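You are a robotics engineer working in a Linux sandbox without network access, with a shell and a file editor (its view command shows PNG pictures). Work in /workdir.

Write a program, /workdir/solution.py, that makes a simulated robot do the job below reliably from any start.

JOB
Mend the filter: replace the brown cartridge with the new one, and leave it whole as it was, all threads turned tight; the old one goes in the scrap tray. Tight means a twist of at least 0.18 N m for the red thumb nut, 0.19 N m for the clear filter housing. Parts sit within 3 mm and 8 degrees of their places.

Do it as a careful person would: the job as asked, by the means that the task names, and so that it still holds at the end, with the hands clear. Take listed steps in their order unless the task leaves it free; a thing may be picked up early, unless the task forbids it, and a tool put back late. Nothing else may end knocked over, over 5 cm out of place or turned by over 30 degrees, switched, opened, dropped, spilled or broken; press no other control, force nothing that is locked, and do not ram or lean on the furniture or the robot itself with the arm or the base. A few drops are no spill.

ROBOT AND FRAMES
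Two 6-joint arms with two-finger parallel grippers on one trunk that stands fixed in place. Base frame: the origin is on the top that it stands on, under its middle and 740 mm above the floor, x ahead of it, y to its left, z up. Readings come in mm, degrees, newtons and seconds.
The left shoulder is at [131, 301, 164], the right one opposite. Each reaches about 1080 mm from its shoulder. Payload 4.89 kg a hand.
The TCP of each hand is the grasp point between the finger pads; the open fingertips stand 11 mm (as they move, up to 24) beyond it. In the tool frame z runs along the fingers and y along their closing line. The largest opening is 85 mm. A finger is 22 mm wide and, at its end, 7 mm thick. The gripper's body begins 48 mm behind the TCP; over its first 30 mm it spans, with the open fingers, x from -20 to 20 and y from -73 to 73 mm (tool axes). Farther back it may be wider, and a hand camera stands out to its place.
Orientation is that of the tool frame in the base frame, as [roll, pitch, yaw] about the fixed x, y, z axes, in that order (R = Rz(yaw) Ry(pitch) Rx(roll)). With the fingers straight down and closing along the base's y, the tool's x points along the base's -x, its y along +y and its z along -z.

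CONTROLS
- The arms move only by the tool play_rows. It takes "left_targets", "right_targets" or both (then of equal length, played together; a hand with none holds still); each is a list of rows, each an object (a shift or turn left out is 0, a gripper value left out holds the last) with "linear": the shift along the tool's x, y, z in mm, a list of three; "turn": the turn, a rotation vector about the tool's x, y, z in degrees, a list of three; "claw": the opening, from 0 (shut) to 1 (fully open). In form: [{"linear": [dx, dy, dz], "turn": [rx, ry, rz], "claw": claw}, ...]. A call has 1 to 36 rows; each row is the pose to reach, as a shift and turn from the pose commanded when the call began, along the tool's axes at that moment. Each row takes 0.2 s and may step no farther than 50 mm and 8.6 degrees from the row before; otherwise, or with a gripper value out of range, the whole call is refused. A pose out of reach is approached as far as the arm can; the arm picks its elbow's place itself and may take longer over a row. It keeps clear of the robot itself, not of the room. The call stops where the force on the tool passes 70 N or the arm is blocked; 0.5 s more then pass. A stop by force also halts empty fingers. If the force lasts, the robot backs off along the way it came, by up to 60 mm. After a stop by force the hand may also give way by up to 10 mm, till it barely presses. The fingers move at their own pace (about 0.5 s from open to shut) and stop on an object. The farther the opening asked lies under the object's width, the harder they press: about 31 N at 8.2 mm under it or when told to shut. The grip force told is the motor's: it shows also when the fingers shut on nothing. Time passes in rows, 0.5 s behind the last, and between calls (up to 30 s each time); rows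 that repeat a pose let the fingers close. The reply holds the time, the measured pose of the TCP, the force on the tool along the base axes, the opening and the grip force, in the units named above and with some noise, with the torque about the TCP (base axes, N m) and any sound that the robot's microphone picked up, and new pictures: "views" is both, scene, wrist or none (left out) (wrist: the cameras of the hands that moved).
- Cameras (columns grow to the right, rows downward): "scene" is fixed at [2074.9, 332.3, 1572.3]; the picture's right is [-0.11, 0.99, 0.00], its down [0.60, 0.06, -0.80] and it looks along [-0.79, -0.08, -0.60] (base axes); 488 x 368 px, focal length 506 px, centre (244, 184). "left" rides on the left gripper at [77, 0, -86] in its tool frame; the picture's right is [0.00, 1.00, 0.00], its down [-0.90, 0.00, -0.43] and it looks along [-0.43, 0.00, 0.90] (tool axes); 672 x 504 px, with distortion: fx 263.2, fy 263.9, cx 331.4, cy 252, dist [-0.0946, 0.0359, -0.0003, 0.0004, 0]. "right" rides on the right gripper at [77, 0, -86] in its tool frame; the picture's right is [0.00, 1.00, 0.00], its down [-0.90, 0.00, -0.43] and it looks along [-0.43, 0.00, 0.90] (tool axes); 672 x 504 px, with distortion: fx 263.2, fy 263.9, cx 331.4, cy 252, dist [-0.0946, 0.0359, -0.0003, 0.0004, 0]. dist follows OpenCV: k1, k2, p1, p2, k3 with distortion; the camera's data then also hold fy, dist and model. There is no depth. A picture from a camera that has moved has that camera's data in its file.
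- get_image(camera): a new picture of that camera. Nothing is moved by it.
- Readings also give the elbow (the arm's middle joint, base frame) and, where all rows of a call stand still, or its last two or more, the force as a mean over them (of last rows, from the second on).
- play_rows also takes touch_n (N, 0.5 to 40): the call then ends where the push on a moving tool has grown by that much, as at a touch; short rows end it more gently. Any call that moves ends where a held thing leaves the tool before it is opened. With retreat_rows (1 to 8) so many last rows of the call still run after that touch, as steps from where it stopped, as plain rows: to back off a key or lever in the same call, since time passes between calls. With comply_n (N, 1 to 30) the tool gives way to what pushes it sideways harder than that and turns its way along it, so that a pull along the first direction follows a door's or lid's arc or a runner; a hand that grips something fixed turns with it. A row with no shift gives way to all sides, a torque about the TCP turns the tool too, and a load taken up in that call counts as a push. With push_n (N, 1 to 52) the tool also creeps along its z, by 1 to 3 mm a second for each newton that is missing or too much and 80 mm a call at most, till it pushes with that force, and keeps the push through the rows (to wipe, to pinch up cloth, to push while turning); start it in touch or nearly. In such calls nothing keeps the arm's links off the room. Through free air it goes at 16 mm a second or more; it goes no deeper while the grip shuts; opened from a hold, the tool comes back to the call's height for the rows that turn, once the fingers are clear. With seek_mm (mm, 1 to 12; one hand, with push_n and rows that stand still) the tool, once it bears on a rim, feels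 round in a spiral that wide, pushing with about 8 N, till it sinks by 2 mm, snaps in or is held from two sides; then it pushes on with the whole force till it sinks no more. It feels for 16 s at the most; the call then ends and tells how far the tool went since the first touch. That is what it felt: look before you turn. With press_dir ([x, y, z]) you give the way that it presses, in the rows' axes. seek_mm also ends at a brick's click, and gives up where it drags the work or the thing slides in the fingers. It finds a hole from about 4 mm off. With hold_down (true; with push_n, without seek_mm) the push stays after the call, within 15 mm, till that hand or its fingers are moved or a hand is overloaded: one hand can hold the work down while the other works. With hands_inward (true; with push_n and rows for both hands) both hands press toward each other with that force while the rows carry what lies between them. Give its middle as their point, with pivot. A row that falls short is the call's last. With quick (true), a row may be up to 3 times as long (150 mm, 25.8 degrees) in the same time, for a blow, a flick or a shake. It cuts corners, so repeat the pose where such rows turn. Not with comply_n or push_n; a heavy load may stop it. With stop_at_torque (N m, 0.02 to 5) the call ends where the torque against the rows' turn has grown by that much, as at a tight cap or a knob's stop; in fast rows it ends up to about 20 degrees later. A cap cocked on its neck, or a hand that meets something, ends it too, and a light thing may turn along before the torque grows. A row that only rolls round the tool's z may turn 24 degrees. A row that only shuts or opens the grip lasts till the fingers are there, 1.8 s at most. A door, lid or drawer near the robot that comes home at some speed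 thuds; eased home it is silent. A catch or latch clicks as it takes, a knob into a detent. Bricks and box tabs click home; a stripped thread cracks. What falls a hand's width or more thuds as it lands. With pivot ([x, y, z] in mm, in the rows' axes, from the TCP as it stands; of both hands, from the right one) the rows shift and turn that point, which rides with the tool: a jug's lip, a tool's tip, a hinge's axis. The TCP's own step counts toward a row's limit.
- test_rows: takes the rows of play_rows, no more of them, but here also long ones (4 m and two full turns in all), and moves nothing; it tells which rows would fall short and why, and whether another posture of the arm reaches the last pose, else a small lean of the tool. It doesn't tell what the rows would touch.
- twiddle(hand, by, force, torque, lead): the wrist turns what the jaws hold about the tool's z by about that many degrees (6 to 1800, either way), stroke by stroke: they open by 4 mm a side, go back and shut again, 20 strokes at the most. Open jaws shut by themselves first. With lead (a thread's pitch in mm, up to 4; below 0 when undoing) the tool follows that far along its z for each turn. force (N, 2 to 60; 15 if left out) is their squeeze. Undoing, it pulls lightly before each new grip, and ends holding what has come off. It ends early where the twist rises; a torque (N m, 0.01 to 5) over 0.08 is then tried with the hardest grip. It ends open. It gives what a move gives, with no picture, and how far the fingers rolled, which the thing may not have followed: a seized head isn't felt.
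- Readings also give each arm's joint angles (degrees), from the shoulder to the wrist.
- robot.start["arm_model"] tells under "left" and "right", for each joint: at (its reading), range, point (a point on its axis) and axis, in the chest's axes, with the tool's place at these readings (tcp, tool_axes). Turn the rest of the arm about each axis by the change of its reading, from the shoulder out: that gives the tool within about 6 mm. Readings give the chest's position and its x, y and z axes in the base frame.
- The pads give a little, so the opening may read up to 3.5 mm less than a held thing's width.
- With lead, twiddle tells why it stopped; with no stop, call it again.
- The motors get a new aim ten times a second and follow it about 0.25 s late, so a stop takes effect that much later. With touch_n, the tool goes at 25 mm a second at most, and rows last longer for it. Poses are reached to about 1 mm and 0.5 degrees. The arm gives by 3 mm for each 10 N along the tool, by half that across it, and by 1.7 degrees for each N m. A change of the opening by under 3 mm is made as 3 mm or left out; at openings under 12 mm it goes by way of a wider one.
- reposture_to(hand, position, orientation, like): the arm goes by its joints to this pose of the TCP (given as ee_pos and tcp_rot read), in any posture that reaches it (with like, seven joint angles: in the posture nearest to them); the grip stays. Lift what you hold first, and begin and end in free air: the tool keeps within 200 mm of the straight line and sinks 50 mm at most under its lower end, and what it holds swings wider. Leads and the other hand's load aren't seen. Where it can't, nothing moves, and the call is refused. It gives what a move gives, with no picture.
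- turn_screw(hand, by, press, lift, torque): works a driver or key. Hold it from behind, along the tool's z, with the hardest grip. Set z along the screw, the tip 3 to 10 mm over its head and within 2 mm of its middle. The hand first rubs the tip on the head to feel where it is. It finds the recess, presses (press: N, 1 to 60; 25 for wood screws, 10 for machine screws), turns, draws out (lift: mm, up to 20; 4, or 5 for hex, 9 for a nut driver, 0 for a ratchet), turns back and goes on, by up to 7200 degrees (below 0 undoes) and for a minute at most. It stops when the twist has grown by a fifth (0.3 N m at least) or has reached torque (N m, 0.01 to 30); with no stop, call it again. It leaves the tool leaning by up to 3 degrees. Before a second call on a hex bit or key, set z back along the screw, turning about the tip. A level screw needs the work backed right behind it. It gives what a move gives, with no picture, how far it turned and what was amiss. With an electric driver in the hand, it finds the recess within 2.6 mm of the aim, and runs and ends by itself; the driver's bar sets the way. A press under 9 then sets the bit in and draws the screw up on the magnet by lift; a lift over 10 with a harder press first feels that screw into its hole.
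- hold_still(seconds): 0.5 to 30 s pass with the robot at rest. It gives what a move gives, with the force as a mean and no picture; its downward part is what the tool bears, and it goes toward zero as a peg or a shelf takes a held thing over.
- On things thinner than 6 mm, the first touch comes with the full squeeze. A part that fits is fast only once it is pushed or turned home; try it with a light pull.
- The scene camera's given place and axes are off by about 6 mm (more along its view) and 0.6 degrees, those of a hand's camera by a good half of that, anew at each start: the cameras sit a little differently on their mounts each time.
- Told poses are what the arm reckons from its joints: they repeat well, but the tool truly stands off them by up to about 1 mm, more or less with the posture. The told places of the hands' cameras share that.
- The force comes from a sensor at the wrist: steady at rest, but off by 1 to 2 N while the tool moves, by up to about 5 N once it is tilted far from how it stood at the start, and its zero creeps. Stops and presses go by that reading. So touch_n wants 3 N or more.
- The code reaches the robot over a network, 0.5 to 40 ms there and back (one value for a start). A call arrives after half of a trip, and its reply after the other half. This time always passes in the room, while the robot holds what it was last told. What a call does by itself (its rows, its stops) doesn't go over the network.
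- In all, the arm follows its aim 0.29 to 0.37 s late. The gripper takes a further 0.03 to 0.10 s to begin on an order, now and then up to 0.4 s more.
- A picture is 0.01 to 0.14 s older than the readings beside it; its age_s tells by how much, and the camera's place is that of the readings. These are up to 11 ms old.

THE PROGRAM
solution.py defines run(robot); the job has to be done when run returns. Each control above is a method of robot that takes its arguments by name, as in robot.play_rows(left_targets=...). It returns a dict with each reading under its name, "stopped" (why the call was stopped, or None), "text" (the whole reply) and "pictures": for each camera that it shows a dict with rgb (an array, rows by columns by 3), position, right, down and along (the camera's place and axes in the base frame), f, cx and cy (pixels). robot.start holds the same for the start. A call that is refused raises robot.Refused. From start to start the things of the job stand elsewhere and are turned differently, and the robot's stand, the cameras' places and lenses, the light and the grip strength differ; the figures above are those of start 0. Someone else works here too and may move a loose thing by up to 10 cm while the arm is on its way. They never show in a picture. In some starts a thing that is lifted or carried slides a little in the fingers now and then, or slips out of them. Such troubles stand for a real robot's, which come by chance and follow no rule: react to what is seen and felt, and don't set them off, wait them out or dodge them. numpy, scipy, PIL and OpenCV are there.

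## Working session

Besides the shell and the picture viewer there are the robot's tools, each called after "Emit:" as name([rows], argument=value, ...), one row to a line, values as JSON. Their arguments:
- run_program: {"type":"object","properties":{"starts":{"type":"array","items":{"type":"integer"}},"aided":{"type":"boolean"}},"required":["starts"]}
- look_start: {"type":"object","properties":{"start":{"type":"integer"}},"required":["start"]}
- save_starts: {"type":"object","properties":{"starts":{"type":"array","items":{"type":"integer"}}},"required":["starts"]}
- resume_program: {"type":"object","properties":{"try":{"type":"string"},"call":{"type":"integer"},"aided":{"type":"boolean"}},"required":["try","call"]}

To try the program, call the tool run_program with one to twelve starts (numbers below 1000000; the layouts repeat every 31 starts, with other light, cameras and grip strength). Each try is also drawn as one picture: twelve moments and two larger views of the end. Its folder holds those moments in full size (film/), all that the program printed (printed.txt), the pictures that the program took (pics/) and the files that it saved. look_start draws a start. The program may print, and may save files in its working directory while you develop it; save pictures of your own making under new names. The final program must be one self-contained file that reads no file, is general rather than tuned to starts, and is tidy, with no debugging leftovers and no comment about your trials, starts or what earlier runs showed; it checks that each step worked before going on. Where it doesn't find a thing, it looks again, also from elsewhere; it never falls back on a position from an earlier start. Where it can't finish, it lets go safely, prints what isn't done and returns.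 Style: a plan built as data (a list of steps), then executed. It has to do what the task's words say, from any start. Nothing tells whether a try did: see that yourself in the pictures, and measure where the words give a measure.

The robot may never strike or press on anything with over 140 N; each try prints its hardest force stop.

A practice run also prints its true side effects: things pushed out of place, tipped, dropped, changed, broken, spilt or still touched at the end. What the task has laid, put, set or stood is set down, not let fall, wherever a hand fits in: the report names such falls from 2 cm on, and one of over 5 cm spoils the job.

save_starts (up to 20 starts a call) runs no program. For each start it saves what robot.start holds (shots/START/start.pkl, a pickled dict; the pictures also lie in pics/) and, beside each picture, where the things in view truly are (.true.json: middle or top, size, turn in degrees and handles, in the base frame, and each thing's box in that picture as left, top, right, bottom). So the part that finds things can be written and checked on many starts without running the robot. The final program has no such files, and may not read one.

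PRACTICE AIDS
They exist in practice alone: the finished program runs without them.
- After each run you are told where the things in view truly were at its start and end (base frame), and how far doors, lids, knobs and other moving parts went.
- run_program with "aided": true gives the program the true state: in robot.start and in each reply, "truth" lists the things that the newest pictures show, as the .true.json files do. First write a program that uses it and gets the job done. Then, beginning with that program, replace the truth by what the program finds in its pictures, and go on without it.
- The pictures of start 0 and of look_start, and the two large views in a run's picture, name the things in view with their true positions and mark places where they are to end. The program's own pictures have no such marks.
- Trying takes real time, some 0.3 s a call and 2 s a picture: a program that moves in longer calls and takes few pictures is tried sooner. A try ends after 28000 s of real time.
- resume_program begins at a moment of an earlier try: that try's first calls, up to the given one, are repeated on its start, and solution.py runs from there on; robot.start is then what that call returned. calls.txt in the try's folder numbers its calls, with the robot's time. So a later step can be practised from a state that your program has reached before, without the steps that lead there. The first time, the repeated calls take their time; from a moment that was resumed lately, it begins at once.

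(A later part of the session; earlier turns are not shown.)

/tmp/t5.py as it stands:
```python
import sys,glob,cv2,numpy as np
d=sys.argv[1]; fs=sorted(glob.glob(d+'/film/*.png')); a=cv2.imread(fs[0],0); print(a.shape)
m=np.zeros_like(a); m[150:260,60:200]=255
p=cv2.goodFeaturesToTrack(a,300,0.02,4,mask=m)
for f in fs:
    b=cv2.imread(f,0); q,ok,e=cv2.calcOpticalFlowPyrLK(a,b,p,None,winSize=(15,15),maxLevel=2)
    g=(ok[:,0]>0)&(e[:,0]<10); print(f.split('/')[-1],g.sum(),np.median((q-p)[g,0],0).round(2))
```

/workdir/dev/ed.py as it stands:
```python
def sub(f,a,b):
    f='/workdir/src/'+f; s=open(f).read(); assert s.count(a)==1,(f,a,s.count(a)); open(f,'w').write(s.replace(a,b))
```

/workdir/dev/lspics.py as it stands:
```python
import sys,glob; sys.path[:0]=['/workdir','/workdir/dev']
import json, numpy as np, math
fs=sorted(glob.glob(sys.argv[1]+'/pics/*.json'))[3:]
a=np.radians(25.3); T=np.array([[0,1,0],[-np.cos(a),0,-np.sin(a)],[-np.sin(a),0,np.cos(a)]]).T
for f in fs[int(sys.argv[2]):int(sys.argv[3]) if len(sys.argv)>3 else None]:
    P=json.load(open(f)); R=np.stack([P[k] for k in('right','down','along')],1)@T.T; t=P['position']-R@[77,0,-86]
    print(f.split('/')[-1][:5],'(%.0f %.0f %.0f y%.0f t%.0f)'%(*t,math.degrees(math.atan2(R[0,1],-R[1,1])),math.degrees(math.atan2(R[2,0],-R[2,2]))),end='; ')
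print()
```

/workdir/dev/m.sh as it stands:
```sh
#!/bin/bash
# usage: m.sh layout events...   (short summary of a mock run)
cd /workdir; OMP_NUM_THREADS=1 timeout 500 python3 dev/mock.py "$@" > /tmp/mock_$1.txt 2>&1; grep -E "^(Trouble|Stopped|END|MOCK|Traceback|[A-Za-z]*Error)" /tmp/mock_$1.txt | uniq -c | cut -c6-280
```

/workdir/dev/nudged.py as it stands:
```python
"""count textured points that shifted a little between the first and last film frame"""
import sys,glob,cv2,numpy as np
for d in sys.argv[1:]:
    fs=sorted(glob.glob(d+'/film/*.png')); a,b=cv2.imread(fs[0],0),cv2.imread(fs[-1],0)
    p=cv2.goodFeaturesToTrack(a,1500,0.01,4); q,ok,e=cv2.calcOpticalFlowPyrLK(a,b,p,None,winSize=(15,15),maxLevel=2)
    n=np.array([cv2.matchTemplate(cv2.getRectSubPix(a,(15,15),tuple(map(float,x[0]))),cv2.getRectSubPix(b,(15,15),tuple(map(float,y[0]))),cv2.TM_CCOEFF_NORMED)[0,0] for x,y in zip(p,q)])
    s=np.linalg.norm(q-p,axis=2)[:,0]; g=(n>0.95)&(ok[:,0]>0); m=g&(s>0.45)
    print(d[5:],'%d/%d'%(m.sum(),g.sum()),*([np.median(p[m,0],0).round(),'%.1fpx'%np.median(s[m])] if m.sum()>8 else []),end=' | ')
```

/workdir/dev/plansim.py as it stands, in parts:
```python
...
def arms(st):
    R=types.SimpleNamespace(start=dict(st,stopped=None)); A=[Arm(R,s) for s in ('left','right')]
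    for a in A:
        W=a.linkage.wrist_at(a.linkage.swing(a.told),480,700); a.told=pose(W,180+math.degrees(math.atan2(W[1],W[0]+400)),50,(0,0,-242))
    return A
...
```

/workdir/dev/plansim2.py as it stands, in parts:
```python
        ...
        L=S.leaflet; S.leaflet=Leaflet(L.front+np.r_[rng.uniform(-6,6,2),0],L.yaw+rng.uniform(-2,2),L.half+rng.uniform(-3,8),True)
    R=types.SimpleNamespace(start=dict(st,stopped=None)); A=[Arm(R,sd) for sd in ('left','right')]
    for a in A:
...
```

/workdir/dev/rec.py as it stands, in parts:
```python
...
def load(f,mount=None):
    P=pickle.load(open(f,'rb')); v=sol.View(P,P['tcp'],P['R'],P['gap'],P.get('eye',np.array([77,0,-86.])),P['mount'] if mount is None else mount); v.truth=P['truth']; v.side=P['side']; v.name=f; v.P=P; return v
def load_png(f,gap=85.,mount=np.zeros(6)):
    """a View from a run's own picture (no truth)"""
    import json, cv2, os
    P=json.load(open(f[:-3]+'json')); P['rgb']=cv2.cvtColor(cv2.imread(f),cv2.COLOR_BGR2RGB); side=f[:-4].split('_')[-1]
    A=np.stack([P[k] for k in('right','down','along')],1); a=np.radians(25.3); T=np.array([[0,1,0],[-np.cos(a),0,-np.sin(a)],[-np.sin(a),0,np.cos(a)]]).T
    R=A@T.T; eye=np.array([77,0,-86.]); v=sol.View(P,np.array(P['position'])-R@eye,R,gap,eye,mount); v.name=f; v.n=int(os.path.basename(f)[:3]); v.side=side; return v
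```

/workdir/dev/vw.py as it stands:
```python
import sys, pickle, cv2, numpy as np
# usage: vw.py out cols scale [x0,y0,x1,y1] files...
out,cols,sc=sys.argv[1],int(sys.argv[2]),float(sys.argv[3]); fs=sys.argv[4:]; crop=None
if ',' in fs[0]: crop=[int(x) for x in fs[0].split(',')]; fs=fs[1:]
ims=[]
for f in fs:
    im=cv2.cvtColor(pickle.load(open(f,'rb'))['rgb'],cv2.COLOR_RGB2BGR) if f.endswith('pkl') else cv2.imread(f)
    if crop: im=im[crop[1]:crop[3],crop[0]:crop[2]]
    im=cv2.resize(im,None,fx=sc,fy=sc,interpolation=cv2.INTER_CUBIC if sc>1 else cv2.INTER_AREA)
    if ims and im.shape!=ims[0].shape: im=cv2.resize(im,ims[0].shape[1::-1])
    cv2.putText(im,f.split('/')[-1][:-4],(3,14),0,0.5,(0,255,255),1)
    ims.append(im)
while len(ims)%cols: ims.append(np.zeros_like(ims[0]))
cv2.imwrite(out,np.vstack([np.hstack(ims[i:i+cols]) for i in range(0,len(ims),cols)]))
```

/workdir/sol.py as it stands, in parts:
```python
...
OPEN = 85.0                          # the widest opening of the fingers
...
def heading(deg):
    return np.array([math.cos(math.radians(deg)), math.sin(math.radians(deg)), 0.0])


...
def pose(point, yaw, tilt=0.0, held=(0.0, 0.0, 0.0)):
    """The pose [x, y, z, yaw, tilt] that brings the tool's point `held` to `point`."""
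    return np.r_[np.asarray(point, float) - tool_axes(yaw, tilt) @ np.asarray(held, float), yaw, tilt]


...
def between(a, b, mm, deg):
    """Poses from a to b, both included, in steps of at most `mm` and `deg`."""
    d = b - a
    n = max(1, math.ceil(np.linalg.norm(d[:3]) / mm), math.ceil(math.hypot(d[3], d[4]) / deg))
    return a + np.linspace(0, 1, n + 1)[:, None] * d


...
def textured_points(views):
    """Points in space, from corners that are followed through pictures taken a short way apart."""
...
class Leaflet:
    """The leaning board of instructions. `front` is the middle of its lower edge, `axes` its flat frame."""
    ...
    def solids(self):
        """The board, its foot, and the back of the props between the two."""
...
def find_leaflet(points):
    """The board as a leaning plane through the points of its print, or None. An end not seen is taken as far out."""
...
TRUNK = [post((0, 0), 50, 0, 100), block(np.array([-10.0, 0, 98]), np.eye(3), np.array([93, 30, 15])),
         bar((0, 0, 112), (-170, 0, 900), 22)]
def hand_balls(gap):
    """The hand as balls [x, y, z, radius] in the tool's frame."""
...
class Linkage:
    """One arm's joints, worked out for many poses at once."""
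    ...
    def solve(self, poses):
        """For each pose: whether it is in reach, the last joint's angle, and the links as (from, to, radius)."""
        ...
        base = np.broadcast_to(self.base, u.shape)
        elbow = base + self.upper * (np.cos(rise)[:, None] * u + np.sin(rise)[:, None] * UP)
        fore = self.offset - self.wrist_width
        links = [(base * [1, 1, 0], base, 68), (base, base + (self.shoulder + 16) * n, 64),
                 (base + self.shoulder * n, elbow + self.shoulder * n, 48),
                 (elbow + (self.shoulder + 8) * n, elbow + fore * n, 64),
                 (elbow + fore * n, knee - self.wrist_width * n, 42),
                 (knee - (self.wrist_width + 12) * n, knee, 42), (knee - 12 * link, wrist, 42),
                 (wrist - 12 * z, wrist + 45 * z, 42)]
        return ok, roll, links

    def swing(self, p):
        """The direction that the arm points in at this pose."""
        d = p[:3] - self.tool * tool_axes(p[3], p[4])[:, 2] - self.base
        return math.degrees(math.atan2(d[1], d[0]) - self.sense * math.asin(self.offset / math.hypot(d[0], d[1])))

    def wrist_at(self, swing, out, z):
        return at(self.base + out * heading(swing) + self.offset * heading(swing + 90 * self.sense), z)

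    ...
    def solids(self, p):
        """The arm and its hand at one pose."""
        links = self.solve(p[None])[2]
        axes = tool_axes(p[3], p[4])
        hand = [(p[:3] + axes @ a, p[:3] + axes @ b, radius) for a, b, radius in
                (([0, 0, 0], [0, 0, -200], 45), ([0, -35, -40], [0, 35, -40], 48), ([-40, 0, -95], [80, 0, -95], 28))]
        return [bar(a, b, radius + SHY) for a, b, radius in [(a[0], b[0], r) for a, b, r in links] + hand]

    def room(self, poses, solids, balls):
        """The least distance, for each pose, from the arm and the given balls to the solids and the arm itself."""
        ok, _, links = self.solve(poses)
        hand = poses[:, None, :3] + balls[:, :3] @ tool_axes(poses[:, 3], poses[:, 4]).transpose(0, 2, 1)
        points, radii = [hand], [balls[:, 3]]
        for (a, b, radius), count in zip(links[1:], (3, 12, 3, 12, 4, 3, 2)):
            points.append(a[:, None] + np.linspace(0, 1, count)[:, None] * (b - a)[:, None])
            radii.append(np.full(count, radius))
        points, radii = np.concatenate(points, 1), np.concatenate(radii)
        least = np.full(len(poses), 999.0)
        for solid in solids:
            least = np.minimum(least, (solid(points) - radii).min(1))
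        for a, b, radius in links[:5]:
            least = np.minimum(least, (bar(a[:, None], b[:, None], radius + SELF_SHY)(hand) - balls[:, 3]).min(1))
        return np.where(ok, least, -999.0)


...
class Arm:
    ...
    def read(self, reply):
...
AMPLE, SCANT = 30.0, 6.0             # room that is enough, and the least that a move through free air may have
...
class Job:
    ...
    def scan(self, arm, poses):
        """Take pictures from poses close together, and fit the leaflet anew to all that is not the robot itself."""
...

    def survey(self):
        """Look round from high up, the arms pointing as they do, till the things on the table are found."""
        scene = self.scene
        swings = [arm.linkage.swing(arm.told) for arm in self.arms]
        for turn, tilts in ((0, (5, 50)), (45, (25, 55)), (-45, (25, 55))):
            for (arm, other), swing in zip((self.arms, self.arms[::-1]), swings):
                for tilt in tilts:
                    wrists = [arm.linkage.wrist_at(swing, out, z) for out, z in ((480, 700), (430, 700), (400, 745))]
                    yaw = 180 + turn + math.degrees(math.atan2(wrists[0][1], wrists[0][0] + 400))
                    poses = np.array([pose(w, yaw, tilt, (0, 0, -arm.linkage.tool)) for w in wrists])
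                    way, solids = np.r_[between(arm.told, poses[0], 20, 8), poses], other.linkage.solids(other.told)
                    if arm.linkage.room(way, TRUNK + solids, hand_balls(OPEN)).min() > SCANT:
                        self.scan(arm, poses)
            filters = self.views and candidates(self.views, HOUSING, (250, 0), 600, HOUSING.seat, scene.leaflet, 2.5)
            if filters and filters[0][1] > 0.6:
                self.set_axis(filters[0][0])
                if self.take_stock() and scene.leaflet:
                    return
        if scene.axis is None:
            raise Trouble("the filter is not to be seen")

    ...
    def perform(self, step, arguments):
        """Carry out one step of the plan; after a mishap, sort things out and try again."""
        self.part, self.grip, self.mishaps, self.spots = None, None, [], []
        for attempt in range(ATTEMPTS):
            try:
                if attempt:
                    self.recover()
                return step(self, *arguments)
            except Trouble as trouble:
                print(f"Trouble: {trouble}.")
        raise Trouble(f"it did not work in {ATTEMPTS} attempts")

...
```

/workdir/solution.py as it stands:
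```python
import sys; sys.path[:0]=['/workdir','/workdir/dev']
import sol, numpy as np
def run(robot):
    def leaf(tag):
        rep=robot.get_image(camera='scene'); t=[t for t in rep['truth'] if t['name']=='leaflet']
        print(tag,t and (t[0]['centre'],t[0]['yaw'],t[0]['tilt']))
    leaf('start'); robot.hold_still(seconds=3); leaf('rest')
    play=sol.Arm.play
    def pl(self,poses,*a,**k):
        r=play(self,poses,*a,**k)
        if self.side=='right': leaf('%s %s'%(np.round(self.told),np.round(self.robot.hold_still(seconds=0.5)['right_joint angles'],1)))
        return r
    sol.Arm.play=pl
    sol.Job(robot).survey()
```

```bash
cd /workdir; cp keep/sol_v4.py solution.py; python3 /tmp/t5.py runs/031_start334; python3 dev/nudged.py runs/031_start334; cat runs/031_start334/calls.txt | tr '\n' ';'; python3 dev/vw.py /tmp/a.png 2 1 runs/031_start334/film/{00,11}*.png runs/030_start334/film/0[12]*.png
```

```text
(400, 640)
00_0s.png 153 [0. 0.]
01_0s.png 153 [ 0. -0.]
02_4s.png 153 [0. 0.]
03_11s.png 52 [0.03 0.13]
04_17s.png 49 [0.1  0.18]
05_18s.png 132 [-0. -0.]
06_21s.png 131 [-0.  0.]
07_24s.png 131 [-0. -0.]
08_28s.png 116 [0.45 0.31]
09_30s.png 112 [0.41 0.31]
10_33s.png 104 [0.36 0.27]
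11_33s.png 104 [0.36 0.27]
031_start334 210/731 [218. 188.] 1.2px | 1 0.1 s get_image;2 3.6 s hold_still;3 3.7 s get_image;4 5.2 s play_rows;5 5.2 s get_image;6 6.8 s play_rows;7 6.9 s get_image;8 8.5 s play_rows;9 8.5 s get_image;10 11.2 s play_rows;11 11.2 s get_image;12 12.8 s play_rows;13 12.9 s get_image;14 14.5 s play_rows;15 14.6 s get_image;16 17.0 s play_rows;17 18.1 s hold_still;18 18.1 s get_image;19 18.2 s get_image;20 19.8 s play_rows;21 20.8 s hold_still;22 20.9 s get_image;23 20.9 s get_image;24 22.6 s play_rows;25 23.6 s hold_still;26 23.6 s get_image;27 23.7 s get_image;28 26.6 s play_rows;29 27.7 s hold_still;30 27.7 s get_image;31 27.7 s get_image;32 29.4 s play_rows;33 30.4 s hold_still;34 30.4 s get_image;35 30.5 s get_image;36 32.1 s play_rows;37 33.2 s hold_still;38 33.2 s get_image;39 33.3 s get_image;
```

View /tmp/a.png

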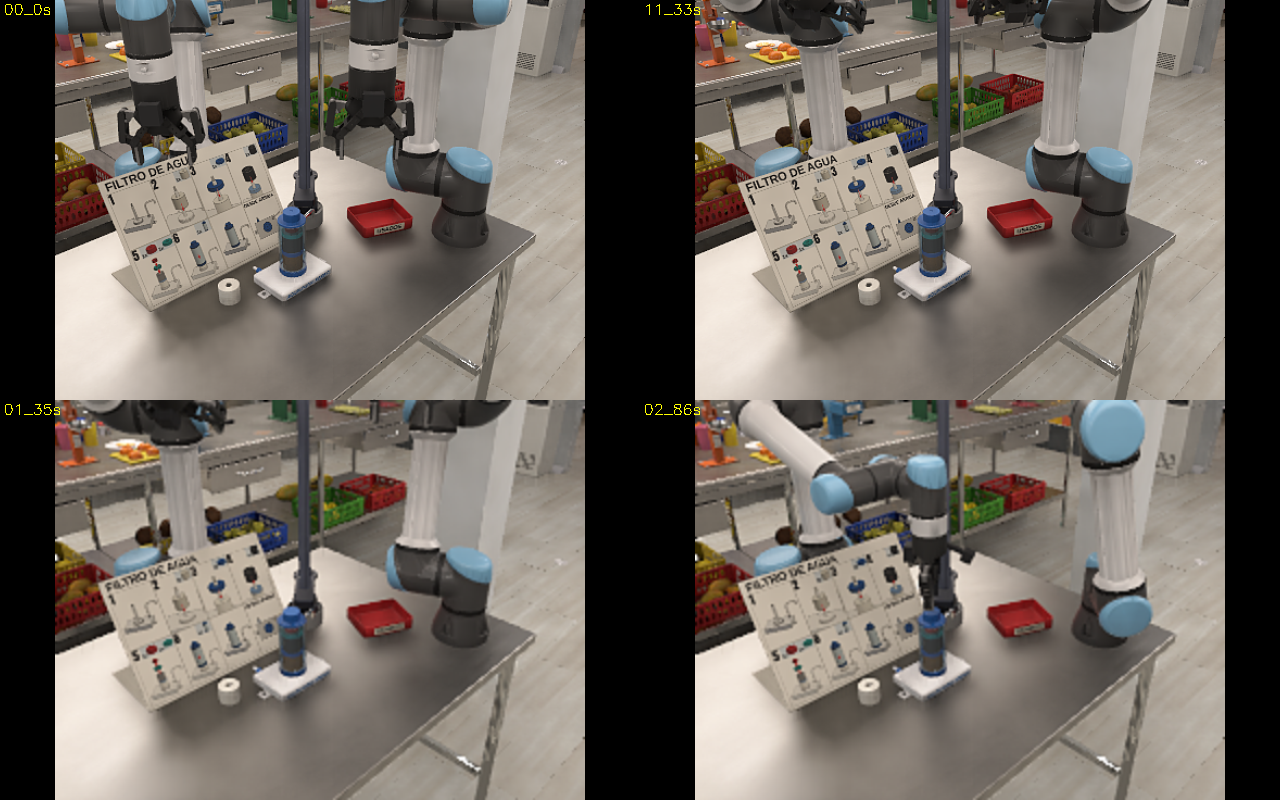

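```bash
cd /workdir; export OMP_NUM_THREADS=1; cat > /tmp/t7.py <<'EOF'
import sys,glob,pickle; sys.path[:0]=['/workdir','/workdir/dev']
import rec
from sol import *
np.set_printoptions(precision=0,suppress=True,linewidth=200)
st=pickle.load(open('shots/24/start.pkl','rb')); K=Linkage(st,'right')
L=Leaflet(np.array([174,-242,0.])-96.5*heading(133+90),133,210,True)
def P(v): return np.r_[v.tcp,math.degrees(math.atan2(v.tool[0,1],-v.tool[1,1]))%360,math.degrees(math.atan2(v.tool[2,0],-v.tool[2,2]))]
def rooms(p):
    links=K.solve(p[None])[2]
    return np.array([min([(s(a[0]+np.linspace(0,1,30)[:,None]*(b[0]-a[0]))-r).min() for s in L.solids()]) for a,b,r in links[1:3]])
print(*[(f.split('/')[-1][:3],*map(int,rooms(P(rec.load_png(f))))) for f in sorted(glob.glob('runs/030_start334/pics/*_right.png'))])
V=[rec.load_png(f) for f in sorted(glob.glob('runs/030_start334/pics/*.png'))[3:15]]
Pt=[]
for i in range(0,len(V),3):
    p=textured_points(V[i:i+3]); Pt+=list(p[np.min([s(p) for s in TRUNK],0)>10]); M=find_leaflet(Pt)
    print(i,len(p),M and (M.front+96.5*M.axes[:,1],round(M.yaw),round(M.half),M.sure))
EOF
python3 /tmp/t7.py; python3 dev/vw.py /tmp/a.png 1 3 330,120,500,260 runs/031_start334/film/11*.png
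```

```text
('000', 12, 37) ('016', 12, 33) ('018', 12, 37) ('020', 12, 37) ('023', 12, 20) ('025', 12, 30) ('027', 12, 31) ('040', 97, 120) ('043', 83, 101) ('045', 97, 120) ('048', 97, 120) ('050', 79, 97) ('053', 97, 120) ('055', 97, 120) ('096', 69, 73) ('102', 69, 74) ('104', 97, 119) ('107', 97, 119) ('110', 97, 120) ('112', 97, 120) ('212', 97, 83) ('218', 97, 83) ('229', 97, 118) ('234', 97, 118) ('243', 97, 86) ('249', 97, 86) ('260', 97, 52) ('266', 97, 52) ('275', 97, 119) ('280', 97, 118) ('284', 88, 96) ('293', 69, 88) ('297', 68, 68) ('301', 97, 51) ('309', 97, 120) ('313', 97, 116) ('318', 97, 86) ('326', 97, 120) ('330', 97, 120) ('334', 97, 118) ('342', 97, 120) ('346', 97, 120) ('351', 97, 83) ('359', 97, 119) ('448', 97, 119) ('451', 70, 74) ('459', 97, 119) ('497', 97, 119)
0 192 (array([ 222., -309.,    0.]), 133, 310, False)
3 499 (array([ 148., -251.,    0.]), 134, 234, np.True_)
6 79 (array([ 160., -257.,    0.]), 136, 224, np.True_)
9 459 (array([ 165., -247.,    0.]), 133, 222, np.True_)
```

```bash
cd /workdir; export OMP_NUM_THREADS=1; cat > /tmp/e.py <<'EOF'
import sys; sys.path.insert(0,'dev')
from ed import sub
sub('c_room.py','''        return math.degrees(math.atan2(d[1], d[0]) - self.sense * math.asin(self.offset / math.hypot(d[0], d[1])))
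''','''        out = math.sqrt(max(d[0] ** 2 + d[1] ** 2 - self.offset ** 2, 1.0))
        return math.degrees(math.atan2(d[1], d[0]) - self.sense * math.atan2(self.offset, out))
''')
sub('c_room.py','''                 (wrist - 12 * z, wrist + 45 * z, 42)]''','''                 (wrist - 12 * z, wrist + 45 * z, 42),
                 (base + self.shoulder * n, base + self.shoulder * n + (elbow - base) / 4, 70)]''')
sub('c_room.py','(3, 12, 3, 12, 4, 3, 2))','(3, 12, 3, 12, 4, 3, 2, 5))')
sub('f_job.py','''    def survey(self):
        """Look round from high up, the arms pointing as they do, till the things on the table are found."""
        scene = self.scene
        swings = [arm.linkage.swing(arm.told) for arm in self.arms]
        for turn, tilts in ((0, (5, 50)), (45, (25, 55)), (-45, (25, 55))):
            for (arm, other), swing in zip((self.arms, self.arms[::-1]), swings):
                for tilt in tilts:
                    wrists = [arm.linkage.wrist_at(swing, out, z) for out, z in ((480, 700), (430, 700), (400, 745))]
                    yaw = 180 + turn + math.degrees(math.atan2(wrists[0][1], wrists[0][0] + 400))
                    poses = np.array([pose(w, yaw, tilt, (0, 0, -arm.linkage.tool)) for w in wrists])
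                    way, solids = np.r_[between(arm.told, poses[0], 20, 8), poses], other.linkage.solids(other.told)
                    if arm.linkage.room(way, TRUNK + solids, hand_balls(OPEN)).min() > SCANT:
                        self.scan(arm, poses)
''','''    def overlook(self, arm, other, turn, tilt):
        """Scan the table from high up, the arm pointing as it does and reaching out as far as it has room."""
        linkage, solids = arm.linkage, self.scene.solids() + other.linkage.solids(other.told)
        for out in (480, 430, 380):
            wrists = [linkage.wrist_at(linkage.swing(arm.told), out - back, z)
                      for back, z in ((0, 700), (50, 700), (80, 745))]
            yaw = 180 + turn + math.degrees(math.atan2(wrists[0][1], wrists[0][0] + 400))
            poses = np.array([pose(wrist, yaw, tilt, (0, 0, -linkage.tool)) for wrist in wrists])
            rooms = linkage.room(np.r_[between(arm.told, poses[0], 20, 8), poses], solids, hand_balls(OPEN))
            if rooms.min() > min(2 * SCANT, rooms[0] - 2):
                self.scan(arm, poses)
                break

    def survey(self):
        """Look round till the things on the table are found."""
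        scene = self.scene
        for turn, tilts in ((0, (5, 50)), (45, (25, 55)), (-45, (25, 55))):
            for (arm, other), tilt in itertools.product((self.arms, self.arms[::-1]), tilts):
                self.overlook(arm, other, turn, tilt)
''')
sub('f_job.py','except Trouble as trouble:\n                print(f"Trouble','except (Trouble, ValueError) as trouble:\n                print(f"Trouble')
EOF
python3 /tmp/e.py; python3 dev/build.py; awk 'length>120' sol.py; sed -n '/^def find_leaflet/,/^def edge_field/p' src/b2_find.py
```

```text
def find_leaflet(points):
    """The board as a leaning plane through the points of its print, or None. An end not seen is taken as far out."""
    points = np.reshape(points, (-1, 3))
    points = points[(points[:, 2] > 40) & (points[:, 2] < LEAFLET[2] + 10) & (np.abs(points[:, :2]).max(1) < 1200)]
    points = points[np.unique(points // 30, axis=0, return_index=True)[1]]
    if len(points) < 14:
        return None
    slant = math.tan(math.radians(LEAFLET_LEAN))
    depth = lambda yaw: points @ heading(yaw + 90) - slant * points[:, 2]
    votes = [np.convolve(np.histogram(depth(yaw), np.arange(-2000, 2000, 4.0))[0], [1, 2, 2, 2, 1], "same")
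             for yaw in range(360)]
    yaw, slot = np.unravel_index(np.argmax(votes), np.shape(votes))
    yaw, back = least_squares(lambda p: depth(p[0]) - p[1], [yaw, slot * 4.0 - 1998], loss="cauchy", f_scale=4).x
    along = np.sort(points[np.abs(depth(yaw) - back) < 10] @ heading(yaw))
    first = np.argmax(np.searchsorted(along, along + LEAFLET[0]) - np.arange(len(along)))
    along = along[first:np.searchsorted(along, along[first] + LEAFLET[0])]
    if len(along) < 14:
        return None
    low, high = along[1], along[-2]
    front = back * heading(yaw + 90) + (low + high) / 2 * heading(yaw)
    return Leaflet(front, yaw, LEAFLET[0] - (high - low) / 2, len(along) > 40 and high - low > 0.85 * LEAFLET[0])


def level_grid(middle, span, step, z):
    ticks = np.arange(-(span // step), span // step + 1) * step
    x, y = np.meshgrid(middle[0] + ticks, middle[1] + ticks)
    return np.stack([x, y, np.full_like(x, z)], -1)


def edge_field(image):
```

```bash
cd /workdir; export OMP_NUM_THREADS=1; python3 - <<'EOF'
s=open('dev/plansim2.py').read()
s=s.replace("    R=types.SimpleNamespace","    if seed: S.place[NEW]=S.place[NEW]+np.r_[rng.uniform(-6,6,2),0]; S.axis=S.axis+0\n    R=types.SimpleNamespace")
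open('dev/plansim2.py','w').write(s)
EOF
(python3 dev/plansim2.py 2 12 24 3 9 14 26 15 18 16 5 10 8 20 1 2 0 28 21 > /tmp/ps_2.txt 2>&1 &); (timeout 280 dev/m.sh 24 2>&1 | tail -3; timeout 280 dev/m.sh 12 2>&1 | tail -3); cat /tmp/ps_2.txt
```

```text
 1 END ['24'] t 647 pics 53 cpu 163 least room [10.5, 15, [276.0, -163.0, 544.0, 166.0, 50.0]] rise [-0.11, -0.07] [[0, 0, 26], [0, 0, 138], [0, 0, 127], [0, 0, 89], [0, 0, 78], [-250, 225, 4], [0, 0, 38]]
 1 END ['12'] t 655 pics 56 cpu 191 least room [11.8, 329, [45.0, -121.0, 75.0, 10.0, 30.0]] rise [-0.11, -0.07] [[0, 0, 26], [0, 0, 138], [0, 0, 127], [0, 0, 89], [0, 0, 78], [115, 210, 4], [0, 0, 38]]
12 right [-162.  -31.] idle swing -29->60 stroke [170. 350.  36.] looks 7  rooms [16. 52. 24. 64. 23. 50. 44. 30. 22.] 72s
24 right [-154.  -16.] idle swing -12->90 stroke [ 80. 260.  36.] looks 7  rooms [35. 54. 36. 54. 30. 41. 31. 19. 21.] 55s
3 right [-365.  -13.] idle swing -3->60 stroke [160. 340.  36.] looks 7  rooms [43. 54. 37. 64. 43. 45. 42. 47. 22.] 24s
9 right [-374.  -12.] idle swing 11->60 stroke [160. 340.  36.] looks 7  rooms [57. 54. 38. 64. 38. 42. 39. 55. 22.] 25s
14 right [-5649.   -25.] idle swing 23->90 stroke [160. 340.  36.] looks 7  rooms [35. 49. 16. 64. 41. 41. 64. 35. 22.] 20s
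26 right [-936.  -12.] idle swing 41->150 stroke [160. 340.  36.] looks 7  rooms [43. 54. 62. 64. 35. 43. 43. 42. 22.] 23s
15 left [ -24. -346.] idle swing 1->-60 stroke [ 40. 220.  36.] looks 7  rooms [19. 44. 37. 64. 39. 36. 30. 44. 22.] 40s
18 left [ -31. -120.] idle swing -4->-90 stroke [330. 510.  31.] looks 7  rooms [20. 19. 49. 31. 37. 36. 51. 37. 21.] 19s
16 left [-23. -24.] idle swing -25->-120 stroke [310. 490.  24.] looks 7  rooms [42. 36. 31. 64. 44. 38. 41. 39. 23.] 32s
```

```bash
cd /workdir; sleep 200; tail -n +10 /tmp/ps_2.txt; cp sol.py solution.py; cp sol.py keep/sol_v5.py
```

```text
5 right [-51. -36.] idle swing -30->60 stroke [170. 350.  36.] looks 7  rooms [16. 52. 16. 64. 44. 31. 37. 44. 23.] 53s
10 left [-60. -66.] idle swing -24->-150 stroke [  0. 180.  36.] looks 7  rooms [49. 54. -3. 64. 43. 44. 44. 37. 23.] 24s
8 right [-35. -33.] idle swing 20->90 stroke [100. 280.  36.] looks 7  rooms [38. 54.  9. 43. 37. 39. 45. 46. 23.] 28s
20 right [-52. -29.] idle swing -37->60 stroke [170. 350.  36.] looks 7  rooms [16. 52. 26. 60. 34. 37. 38. 64. 22.] 31s
1 right [-29. -22.] idle swing -39->60 stroke [190. 370.  36.] looks 7  rooms [22. 40. 35. 64. 54. 37. 46. 42. 23.] 25s
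2 right [-43. -21.] idle swing -8->60 stroke [160. 340.  36.] looks 7  rooms [28. 30. 43. 64. 37. 31. 47. 44. 22.] 20s
0 right [-159.  -12.] idle swing 31->90 stroke [160. 340.  36.] looks 7  rooms [43. 54. 34. 64. 38. 37. 51. 53. 21.] 20s
28 right [-154.  -16.] idle swing -8->120 stroke [ 80. 260.  36.] looks 7  rooms [51. 54. 28. 55. 33. 36. 31. 44. 22.] 32s
```

Emit:
run_program(starts=[353,365,330,331,332,333,335,336,337,338,339])

```text
start 353: the program ran to its end; ended at 1002 s after 482 calls; force stops 0; side effects: none; picture: runs/032_start353/film.png
truly, at the start (base frame, mm): new cartridge middle [53.0, -286.0, 20.0], turned -124.0 degrees; blue spacer ring middle [50.0, -120.0, 83.0], turned 45.0 degrees; black carbon block middle [50.0, -120.0, 108.0], turned 45.0 degrees; teal pressure disc middle [50.0, -120.0, 132.0], turned 45.0 degrees; clear filter housing middle [50.0, -120.0, 107.0], turned 45.0 degrees; brown cartridge middle [50.0, -120.0, 58.0], turned 45.0 degrees; filter scrap top [166.0, 89.0, 4.0], turned 34.0 degrees; scrap tray middle [166.0, 89.0, 18.0], turned 34.0 degrees
truly, at the end (base frame, mm): clear filter housing middle [50.0, -120.0, 107.0], turned 53.0 degrees; brown cartridge middle [164.0, 91.0, 24.0], turned -15.0 degrees; filter scrap top [166.0, 89.0, 4.0], turned 34.0 degrees
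Done: look round
Done: measure the leaflet
Done: choose the working arm
Done: measure the filter
Done: unscrew the housing and set it aside
Done: measure the nut
Done: unscrew the nut and set it aside
Done: set the disc aside
Done: set the carbon block aside
Done: set the spacer aside
Done: put the brown cartridge in the scrap tray
Done: put the new cartridge on
Done: put the spacer back
Done: put the carbon block back
Done: put the disc back
Done: screw the nut on tight
Done: screw the housing on tight
Done: take the hand away

start 365: the program ran to its end; ended at 924 s after 461 calls; force stops 0; side effects: none; picture: runs/032_start365/film.png
truly, at the start (base frame, mm): new cartridge middle [337.0, -162.0, 20.0], turned 104.0 degrees; blue spacer ring middle [262.0, -21.0, 83.0], turned 135.0 degrees; black carbon block middle [262.0, -21.0, 108.0], turned 135.0 degrees; teal pressure disc middle [262.0, -21.0, 132.0], turned 135.0 degrees; red thumb nut middle [262.0, -21.0, 145.0], turned 135.0 degrees; clear filter housing middle [262.0, -21.0, 107.0], turned 135.0 degrees; brown cartridge middle [262.0, -21.0, 58.0], turned 135.0 degrees; filter scrap top [12.0, 206.0, 4.0], turned 112.0 degrees; leaflet middle [171.0, -245.0, 133.0], turned 134.0 degrees
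truly, at the end (base frame, mm): new cartridge middle [262.0, -21.0, 58.0], turned -5.0 degrees; blue spacer ring middle [262.0, -21.0, 83.0], turned -165.0 degrees; black carbon block middle [261.0, -21.0, 108.0], turned 85.0 degrees; teal pressure disc middle [261.0, -21.0, 132.0], turned -45.0 degrees; red thumb nut middle [262.0, -21.0, 145.0], turned -62.0 degrees; clear filter housing middle [262.0, -21.0, 107.0], turned -39.0 degrees; brown cartridge middle [13.0, 207.0, 24.0], turned 125.0 degrees; filter scrap top [12.0, 206.0, 4.0], turned 112.0 degrees
Done: look round
Done: measure the leaflet
Done: choose the working arm
Done: measure the filter
Done: unscrew the housing and set it aside
Done: measure the nut
Done: unscrew the nut and set it aside
Done: set the disc aside
Done: set the carbon block aside
Done: set the spacer aside
Done: put the brown cartridge in the scrap tray
Done: put the new cartridge on
Done: put the spacer back
Done: put the carbon block back
Done: put the disc back
Done: screw the nut on tight
Done: screw the housing on tight
Done: take the hand away

start 330: the program ran to its end; ended at 964 s after 470 calls; force stops 0; side effects: none; picture: runs/032_start330/film.png
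truly, at the start (base frame, mm): new cartridge middle [19.0, -266.0, 20.0], turned 160.0 degrees; blue spacer ring middle [50.0, -120.0, 83.0], turned 45.0 degrees; black carbon block middle [50.0, -120.0, 108.0], turned 45.0 degrees; teal pressure disc middle [50.0, -120.0, 132.0], turned 45.0 degrees; red thumb nut middle [50.0, -120.0, 145.0], turned 45.0 degrees; clear filter housing middle [50.0, -120.0, 107.0], turned 45.0 degrees; brown cartridge middle [50.0, -120.0, 58.0], turned 45.0 degrees; filter scrap top [125.0, 147.0, 4.0], turned 66.0 degrees
truly, at the end (base frame, mm): black carbon block middle [50.0, -121.0, 108.0], turned 45.0 degrees; clear filter housing middle [50.0, -120.0, 107.0], turned -128.0 degrees; brown cartridge middle [125.0, 150.0, 24.0], turned -165.0 degrees; filter scrap top [125.0, 147.0, 4.0], turned 66.0 degrees
Done: look round
Done: measure the leaflet
Done: choose the working arm
Done: measure the filter
Done: unscrew the housing and set it aside
Done: measure the nut
Done: unscrew the nut and set it aside
Done: set the disc aside
Done: set the carbon block aside
Done: set the spacer aside
Done: put the brown cartridge in the scrap tray
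Done: put the new cartridge on
Done: put the spacer back
Done: put the carbon block back
Done: put the disc back
Done: screw the nut on tight
Done: screw the housing on tight
Done: take the hand away

start 331: the program ran to its end; ended at 942 s after 451 calls; force stops 0; side effects: none; picture: runs/032_start331/film.png
truly, at the start (base frame, mm): new cartridge middle [194.0, -121.0, 20.0], turned -112.0 degrees; black carbon block middle [191.0, 92.0, 108.0], turned 45.0 degrees; teal pressure disc middle [191.0, 92.0, 132.0], turned 45.0 degrees; clear filter housing middle [191.0, 92.0, 107.0], turned 45.0 degrees; brown cartridge middle [191.0, 92.0, 58.0], turned 45.0 degrees; filter scrap top [479.0, 288.0, 4.0], turned 9.0 degrees; scrap tray middle [479.0, 288.0, 18.0], turned 9.0 degrees
truly, at the end (base frame, mm): new cartridge middle [191.0, 93.0, 58.0], turned 147.0 degrees; blue spacer ring middle [191.0, 92.0, 83.0], turned 35.0 degrees; black carbon block middle [191.0, 92.0, 108.0], turned 30.0 degrees; teal pressure disc middle [191.0, 92.0, 132.0], turned 75.0 degrees; clear filter housing middle [191.0, 92.0, 107.0], turned -137.0 degrees; brown cartridge middle [478.0, 292.0, 24.0], turned 55.0 degrees; filter scrap top [479.0, 288.0, 4.0], turned 9.0 degrees
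Done: look round
Done: measure the leaflet
Done: choose the working arm
Done: measure the filter
Done: unscrew the housing and set it aside
Done: measure the nut
Done: unscrew the nut and set it aside
Done: set the disc aside
Done: set the carbon block aside
Done: set the spacer aside
Done: put the brown cartridge in the scrap tray
Done: put the new cartridge on
Done: put the spacer back
Trouble: the fingers met something on their way to the carbon block.
Done: put the carbon block back
Done: put the disc back
Done: screw the nut on tight
Done: screw the housing on tight
Done: take the hand away

start 332: the program ran to its end; ended at 942 s after 460 calls; force stops 0; side effects: none; picture: runs/032_start332/film.png
truly, at the start (base frame, mm): new cartridge middle [191.0, 275.0, 20.0], turned -173.0 degrees; blue spacer ring middle [230.0, 100.0, 83.0], turned -90.0 degrees; black carbon block middle [230.0, 100.0, 108.0], turned -90.0 degrees; teal pressure disc middle [230.0, 100.0, 132.0], turned -90.0 degrees; clear filter housing middle [230.0, 100.0, 107.0], turned -90.0 degrees; brown cartridge middle [230.0, 100.0, 58.0], turned -90.0 degrees; leaflet middle [513.0, 436.0, 133.0], turned -74.0 degrees
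truly, at the end (base frame, mm): new cartridge middle [230.0, 101.0, 58.0], turned -63.0 degrees; blue spacer ring middle [230.0, 100.0, 83.0], turned 53.0 degrees; black carbon block middle [230.0, 101.0, 108.0], turned -123.0 degrees; teal pressure disc middle [230.0, 100.0, 132.0], turned -109.0 degrees; clear filter housing middle [230.0, 100.0, 107.0], turned 97.0 degrees; brown cartridge middle [111.0, -184.0, 24.0], turned -150.0 degrees; filter scrap top [108.0, -184.0, 4.0], turned -61.0 degrees
Done: look round
Done: measure the leaflet
Done: choose the working arm
Done: measure the filter
Done: unscrew the housing and set it aside
Done: measure the nut
Done: unscrew the nut and set it aside
Done: set the disc aside
Done: set the carbon block aside
Done: set the spacer aside
Done: put the brown cartridge in the scrap tray
Done: put the new cartridge on
Done: put the spacer back
Trouble: the carbon block is not where it was.
Done: put the carbon block back
Done: put the disc back
Done: screw the nut on tight
Done: screw the housing on tight
Done: take the hand away

start 333: the program ran to its end; ended at 928 s after 460 calls; force stops 0; side effects: none; picture: runs/032_start333/film.png
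truly, at the start (base frame, mm): new cartridge middle [-2.0, -222.0, 20.0], turned -58.0 degrees; blue spacer ring middle [120.0, -120.0, 83.0], turned 45.0 degrees; black carbon block middle [120.0, -120.0, 108.0], turned 45.0 degrees; teal pressure disc middle [120.0, -120.0, 132.0], turned 45.0 degrees; clear filter housing middle [120.0, -120.0, 107.0], turned 45.0 degrees; brown cartridge middle [120.0, -120.0, 58.0], turned 45.0 degrees; filter scrap top [307.0, 195.0, 4.0], turned 20.0 degrees
truly, at the end (base frame, mm): new cartridge middle [120.0, -121.0, 58.0], turned -169.0 degrees; blue spacer ring middle [120.0, -120.0, 83.0], turned -5.0 degrees; black carbon block middle [121.0, -120.0, 108.0], turned 44.0 degrees; teal pressure disc middle [120.0, -120.0, 132.0], turned -127.0 degrees; clear filter housing middle [120.0, -120.0, 107.0], turned -141.0 degrees; brown cartridge middle [305.0, 194.0, 24.0], turned 104.0 degrees
Done: look round
Done: measure the leaflet
Done: choose the working arm
Done: measure the filter
Done: unscrew the housing and set it aside
Done: measure the nut
Done: unscrew the nut and set it aside
Done: set the disc aside
Done: set the carbon block aside
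Done: set the spacer aside
Done: put the brown cartridge in the scrap tray
Done: put the new cartridge on
Done: put the spacer back
Done: put the carbon block back
Done: put the disc back
Done: screw the nut on tight
Done: screw the housing on tight
Done: take the hand away

start 335: the program ran to its end; ended at 950 s after 456 calls; force stops 0; side effects: none; picture: runs/032_start335/film.png
truly, at the start (base frame, mm): new cartridge middle [243.0, 42.0, 20.0], turned -49.0 degrees; black carbon block middle [130.0, 100.0, 108.0], turned -90.0 degrees; clear filter housing middle [130.0, 100.0, 107.0], turned -90.0 degrees; filter scrap top [179.0, -115.0, 4.0], turned -98.0 degrees; leaflet middle [390.0, 349.0, 133.0], turned -85.0 degrees
truly, at the end (base frame, mm): new cartridge middle [130.0, 100.0, 58.0], turned 61.0 degrees; blue spacer ring middle [130.0, 100.0, 83.0], turned -92.0 degrees; black carbon block middle [130.0, 99.0, 108.0], turned -131.0 degrees; teal pressure disc middle [130.0, 100.0, 132.0], turned -49.0 degrees; clear filter housing middle [130.0, 100.0, 107.0], turned 99.0 degrees; brown cartridge middle [180.0, -115.0, 24.0], turned 140.0 degrees; filter scrap top [179.0, -115.0, 4.0], turned -98.0 degrees
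Done: look round
Done: measure the leaflet
Done: choose the working arm
Done: measure the filter
Done: unscrew the housing and set it aside
Done: measure the nut
Done: unscrew the nut and set it aside
Done: set the disc aside
Done: set the carbon block aside
Done: set the spacer aside
Done: put the brown cartridge in the scrap tray
Done: put the new cartridge on
Done: put the spacer back
Done: put the carbon block back
Done: put the disc back
Done: screw the nut on tight
Done: screw the housing on tight
Done: take the hand away

start 336: the program ran to its end; ended at 915 s after 456 calls; force stops 0; side effects: none; picture: runs/032_start336/film.png
truly, at the start (base frame, mm): new cartridge middle [300.0, -77.0, 20.0], turned -74.0 degrees; blue spacer ring middle [191.0, 92.0, 83.0], turned 45.0 degrees; black carbon block middle [191.0, 92.0, 108.0], turned 45.0 degrees; teal pressure disc middle [191.0, 92.0, 132.0], turned 45.0 degrees; clear filter housing middle [191.0, 92.0, 107.0], turned 45.0 degrees; brown cartridge middle [191.0, 92.0, 58.0], turned 45.0 degrees; filter scrap top [310.0, 352.0, 4.0], turned 67.0 degrees
truly, at the end (base frame, mm): new cartridge middle [191.0, 92.0, 58.0], turned -95.0 degrees; blue spacer ring middle [191.0, 93.0, 83.0], turned -45.0 degrees; black carbon block middle [191.0, 93.0, 108.0], turned 45.0 degrees; teal pressure disc middle [191.0, 92.0, 132.0], turned 125.0 degrees; clear filter housing middle [191.0, 92.0, 107.0], turned -128.0 degrees; brown cartridge middle [308.0, 352.0, 24.0], turned 106.0 degrees; filter scrap top [310.0, 352.0, 4.0], turned 67.0 degrees
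Done: look round
Done: measure the leaflet
Done: choose the working arm
Done: measure the filter
Done: unscrew the housing and set it aside
Done: measure the nut
Done: unscrew the nut and set it aside
Done: set the disc aside
Done: set the carbon block aside
Done: set the spacer aside
Done: put the brown cartridge in the scrap tray
Done: put the new cartridge on
Done: put the spacer back
Done: put the carbon block back
Done: put the disc back
Done: screw the nut on tight
Done: screw the housing on tight
Done: take the hand away

start 337: the program ran to its end; ended at 953 s after 454 calls; force stops 0; side effects: none; picture: runs/032_start337/film.png
truly, at the start (base frame, mm): new cartridge middle [117.0, 177.0, 20.0], turned -103.0 degrees; blue spacer ring middle [230.0, 0.0, 83.0], turned -90.0 degrees; black carbon block middle [230.0, 0.0, 108.0], turned -90.0 degrees; teal pressure disc middle [230.0, 0.0, 132.0], turned -90.0 degrees; clear filter housing middle [230.0, 0.0, 107.0], turned -90.0 degrees; brown cartridge middle [230.0, 0.0, 58.0], turned -90.0 degrees; leaflet middle [474.0, 315.0, 133.0], turned -102.0 degrees
truly, at the end (base frame, mm): new cartridge middle [230.0, -1.0, 58.0], turned 167.0 degrees; blue spacer ring middle [229.0, -1.0, 83.0], turned 26.0 degrees; black carbon block middle [230.0, 0.0, 108.0], turned -87.0 degrees; teal pressure disc middle [230.0, 0.0, 132.0], turned 29.0 degrees; clear filter housing middle [230.0, 0.0, 107.0], turned 98.0 degrees; brown cartridge middle [135.0, -216.0, 24.0], turned -160.0 degrees; filter scrap top [136.0, -211.0, 4.0], turned -92.0 degrees
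Done: look round
Done: measure the leaflet
Done: choose the working arm
Done: measure the filter
Done: unscrew the housing and set it aside
Done: measure the nut
Done: unscrew the nut and set it aside
Done: set the disc aside
Done: set the carbon block aside
Done: set the spacer aside
Done: put the brown cartridge in the scrap tray
Done: put the new cartridge on
Done: put the spacer back
Done: put the carbon block back
Done: put the disc back
Done: screw the nut on tight
Done: screw the housing on tight
Done: take the hand away

start 338: the program ran to its end; ended at 941 s after 469 calls; force stops 0; side effects: none; picture: runs/032_start338/film.png
truly, at the start (base frame, mm): new cartridge middle [397.0, -49.0, 20.0], turned -25.0 degrees; black carbon block middle [262.0, -21.0, 108.0], turned 135.0 degrees; teal pressure disc middle [262.0, -21.0, 132.0], turned 135.0 degrees; clear filter housing middle [262.0, -21.0, 107.0], turned 135.0 degrees; brown cartridge middle [262.0, -21.0, 58.0], turned 135.0 degrees; filter scrap top [171.0, 217.0, 4.0], turned 123.0 degrees; leaflet middle [276.0, -372.0, 133.0], turned 127.0 degrees
truly, at the end (base frame, mm): new cartridge middle [262.0, -21.0, 58.0], turned -155.0 degrees; black carbon block middle [261.0, -21.0, 108.0], turned 137.0 degrees; teal pressure disc middle [262.0, -21.0, 132.0], turned 146.0 degrees; clear filter housing middle [262.0, -21.0, 107.0], turned 139.0 degrees; brown cartridge middle [166.0, 219.0, 24.0], turned 161.0 degrees; filter scrap top [171.0, 217.0, 4.0], turned 123.0 degrees
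Done: look round
Done: measure the leaflet
Done: choose the working arm
Done: measure the filter
Done: unscrew the housing and set it aside
Done: measure the nut
Done: unscrew the nut and set it aside
Done: set the disc aside
Done: set the carbon block aside
Done: set the spacer aside
Done: put the brown cartridge in the scrap tray
Done: put the new cartridge on
Done: put the spacer back
Trouble: what the hand held slipped out of it.
Done: put the carbon block back
Done: put the disc back
Done: screw the nut on tight
Trouble: what the hand held slipped out of it.
Done: screw the housing on tight
Done: take the hand away

start 339: the program ran to its end; ended at 933 s after 445 calls; force stops 0; side effects: none; picture: runs/032_start339/film.png
truly, at the start (base frame, mm): blue spacer ring middle [230.0, 0.0, 83.0], turned -90.0 degrees; black carbon block middle [230.0, 0.0, 108.0], turned -90.0 degrees; teal pressure disc middle [230.0, 0.0, 132.0], turned -90.0 degrees; red thumb nut middle [230.0, 0.0, 145.0], turned -90.0 degrees; clear filter housing middle [230.0, 0.0, 107.0], turned -90.0 degrees; brown cartridge middle [230.0, 0.0, 58.0], turned -90.0 degrees; leaflet middle [463.0, 327.0, 133.0], turned -82.0 degrees
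truly, at the end (base frame, mm): new cartridge middle [231.0, 0.0, 58.0], turned -41.0 degrees; blue spacer ring middle [231.0, 0.0, 83.0], turned -49.0 degrees; black carbon block middle [230.0, -1.0, 108.0], turned -41.0 degrees; teal pressure disc middle [231.0, 0.0, 132.0], turned -121.0 degrees; red thumb nut middle [230.0, 0.0, 145.0], turned 82.0 degrees; clear filter housing middle [230.0, 0.0, 107.0], turned -82.0 degrees; brown cartridge middle [140.0, -200.0, 24.0], turned -179.0 degrees; filter scrap top [138.0, -197.0, 4.0], turned -88.0 degrees
Done: look round
Done: measure the leaflet
Done: choose the working arm
Done: measure the filter
Done: unscrew the housing and set it aside
Done: measure the nut
Done: unscrew the nut and set it aside
Done: set the disc aside
Done: set the carbon block aside
Done: set the spacer aside
Done: put the brown cartridge in the scrap tray
Done: put the new cartridge on
Done: put the spacer back
Done: put the carbon block back
Done: put the disc back
Done: screw the nut on tight
Done: screw the housing on tight
Done: take the hand away
```

```bash
cd /workdir; export OMP_NUM_THREADS=1; python3 dev/nudged.py runs/032_*; echo; python3 - <<'EOF'
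import cv2,glob,numpy as np
ims=[]
for d in sorted(glob.glob('runs/032_*')):
    im=cv2.imread(d+'/film.png')[600:1000,55:585]; im=cv2.resize(im,None,fx=.8,fy=.8,interpolation=cv2.INTER_AREA); cv2.putText(im,d[-3:],(5,20),0,.7,(0,255,255),2); ims.append(im)
ims.append(0*ims[0]); cv2.imwrite('/tmp/a.png',np.vstack([np.hstack(ims[i:i+4]) for i in range(0,12,4)]))
EOF
python3 dev/lspics.py runs/032_start331 40 54; python3 dev/lspics.py runs/032_start332 40 54; python3 dev/lspics.py runs/032_start338 40 70
```

```text
032_start330 3/401 | 032_start331 17/595 [364. 148.] 8.9px | 032_start332 39/61 [177. 190.] 4.1px | 032_start333 16/444 [518. 173.] 59.2px | 032_start335 43/216 [340. 296.] 1.5px | 032_start336 23/615 [282. 148.] 20.5px | 032_start337 13/338 [450. 100.] 5.9px | 032_start338 13/592 [445. 146.] 14.9px | 032_start339 16/169 [173. 116.] 53.0px | 032_start353 8/509 | 032_start365 22/539 [265. 157.] 2.1px | 
322_r (272 -67 262 y-120 t15); 324_r (213 -61 108 y-100 t-0); 333_r (192 92 218 y-90 t-0); 337_r (192 92 126 y-90 t-0); 341_r (95 -128 97 y-110 t-0); 350_r (192 92 206 y-110 t-0); 354_r (192 92 153 y-110 t-0); 358_r (292 14 98 y-80 t-0); 367_r (192 91 208 y-70 t-0); 453_r (191 91 166 y-39 t-0); 456_r (369 132 239 y-50 t-0); 464_r (192 91 349 y-40 t-0); 501_r (191 91 195 y-34 t-0); 
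323_r (231 100 104 y-80 t-0); 327_r (388 181 107 y-140 t-0); 331_r (388 180 261 y-140 t15); 333_r (366 273 106 y-170 t-0); 342_r (231 99 217 y140 t-0); 346_r (230 100 126 y140 t-0); 351_r (310 258 96 y130 t-1); 359_r (231 99 206 y130 t-0); 363_r (231 99 152 y130 t-0); 367_r (113 140 97 y180 t-1); 376_r (232 100 207 y170 t0); 463_r (231 100 165 y-104 t-0); 466_r (392 43 239 y-119 t-0); 474_r (230 100 349 y-100 t-0); 
315_r (264 -21 105 y160 t-0); 319_r (443 59 108 y150 t-0); 328_r (444 58 261 y150 t15); 330_r (441 47 107 y-170 t-0); 338_r (263 -21 217 y-170 t-0); 342_r (263 -21 126 y-170 t-0); 347_r (304 118 95 y90 t-0); 355_r (263 -22 205 y130 t0); 359_r (263 -22 153 y130 t-0); 364_r (364 57 97 y80 t-0); 372_r (262 -22 208 y80 t-0); 461_r (263 -21 165 y-130 t-0); 464_r (363 -180 239 y-160 t-0); 472_r (362 -180 261 y-160 t15); 474_r (362 -181 239 y160 t-0); 483_r (263 -21 349 y-170 t-0); 519_r (263 -21 196 y-115 t-0); 
```

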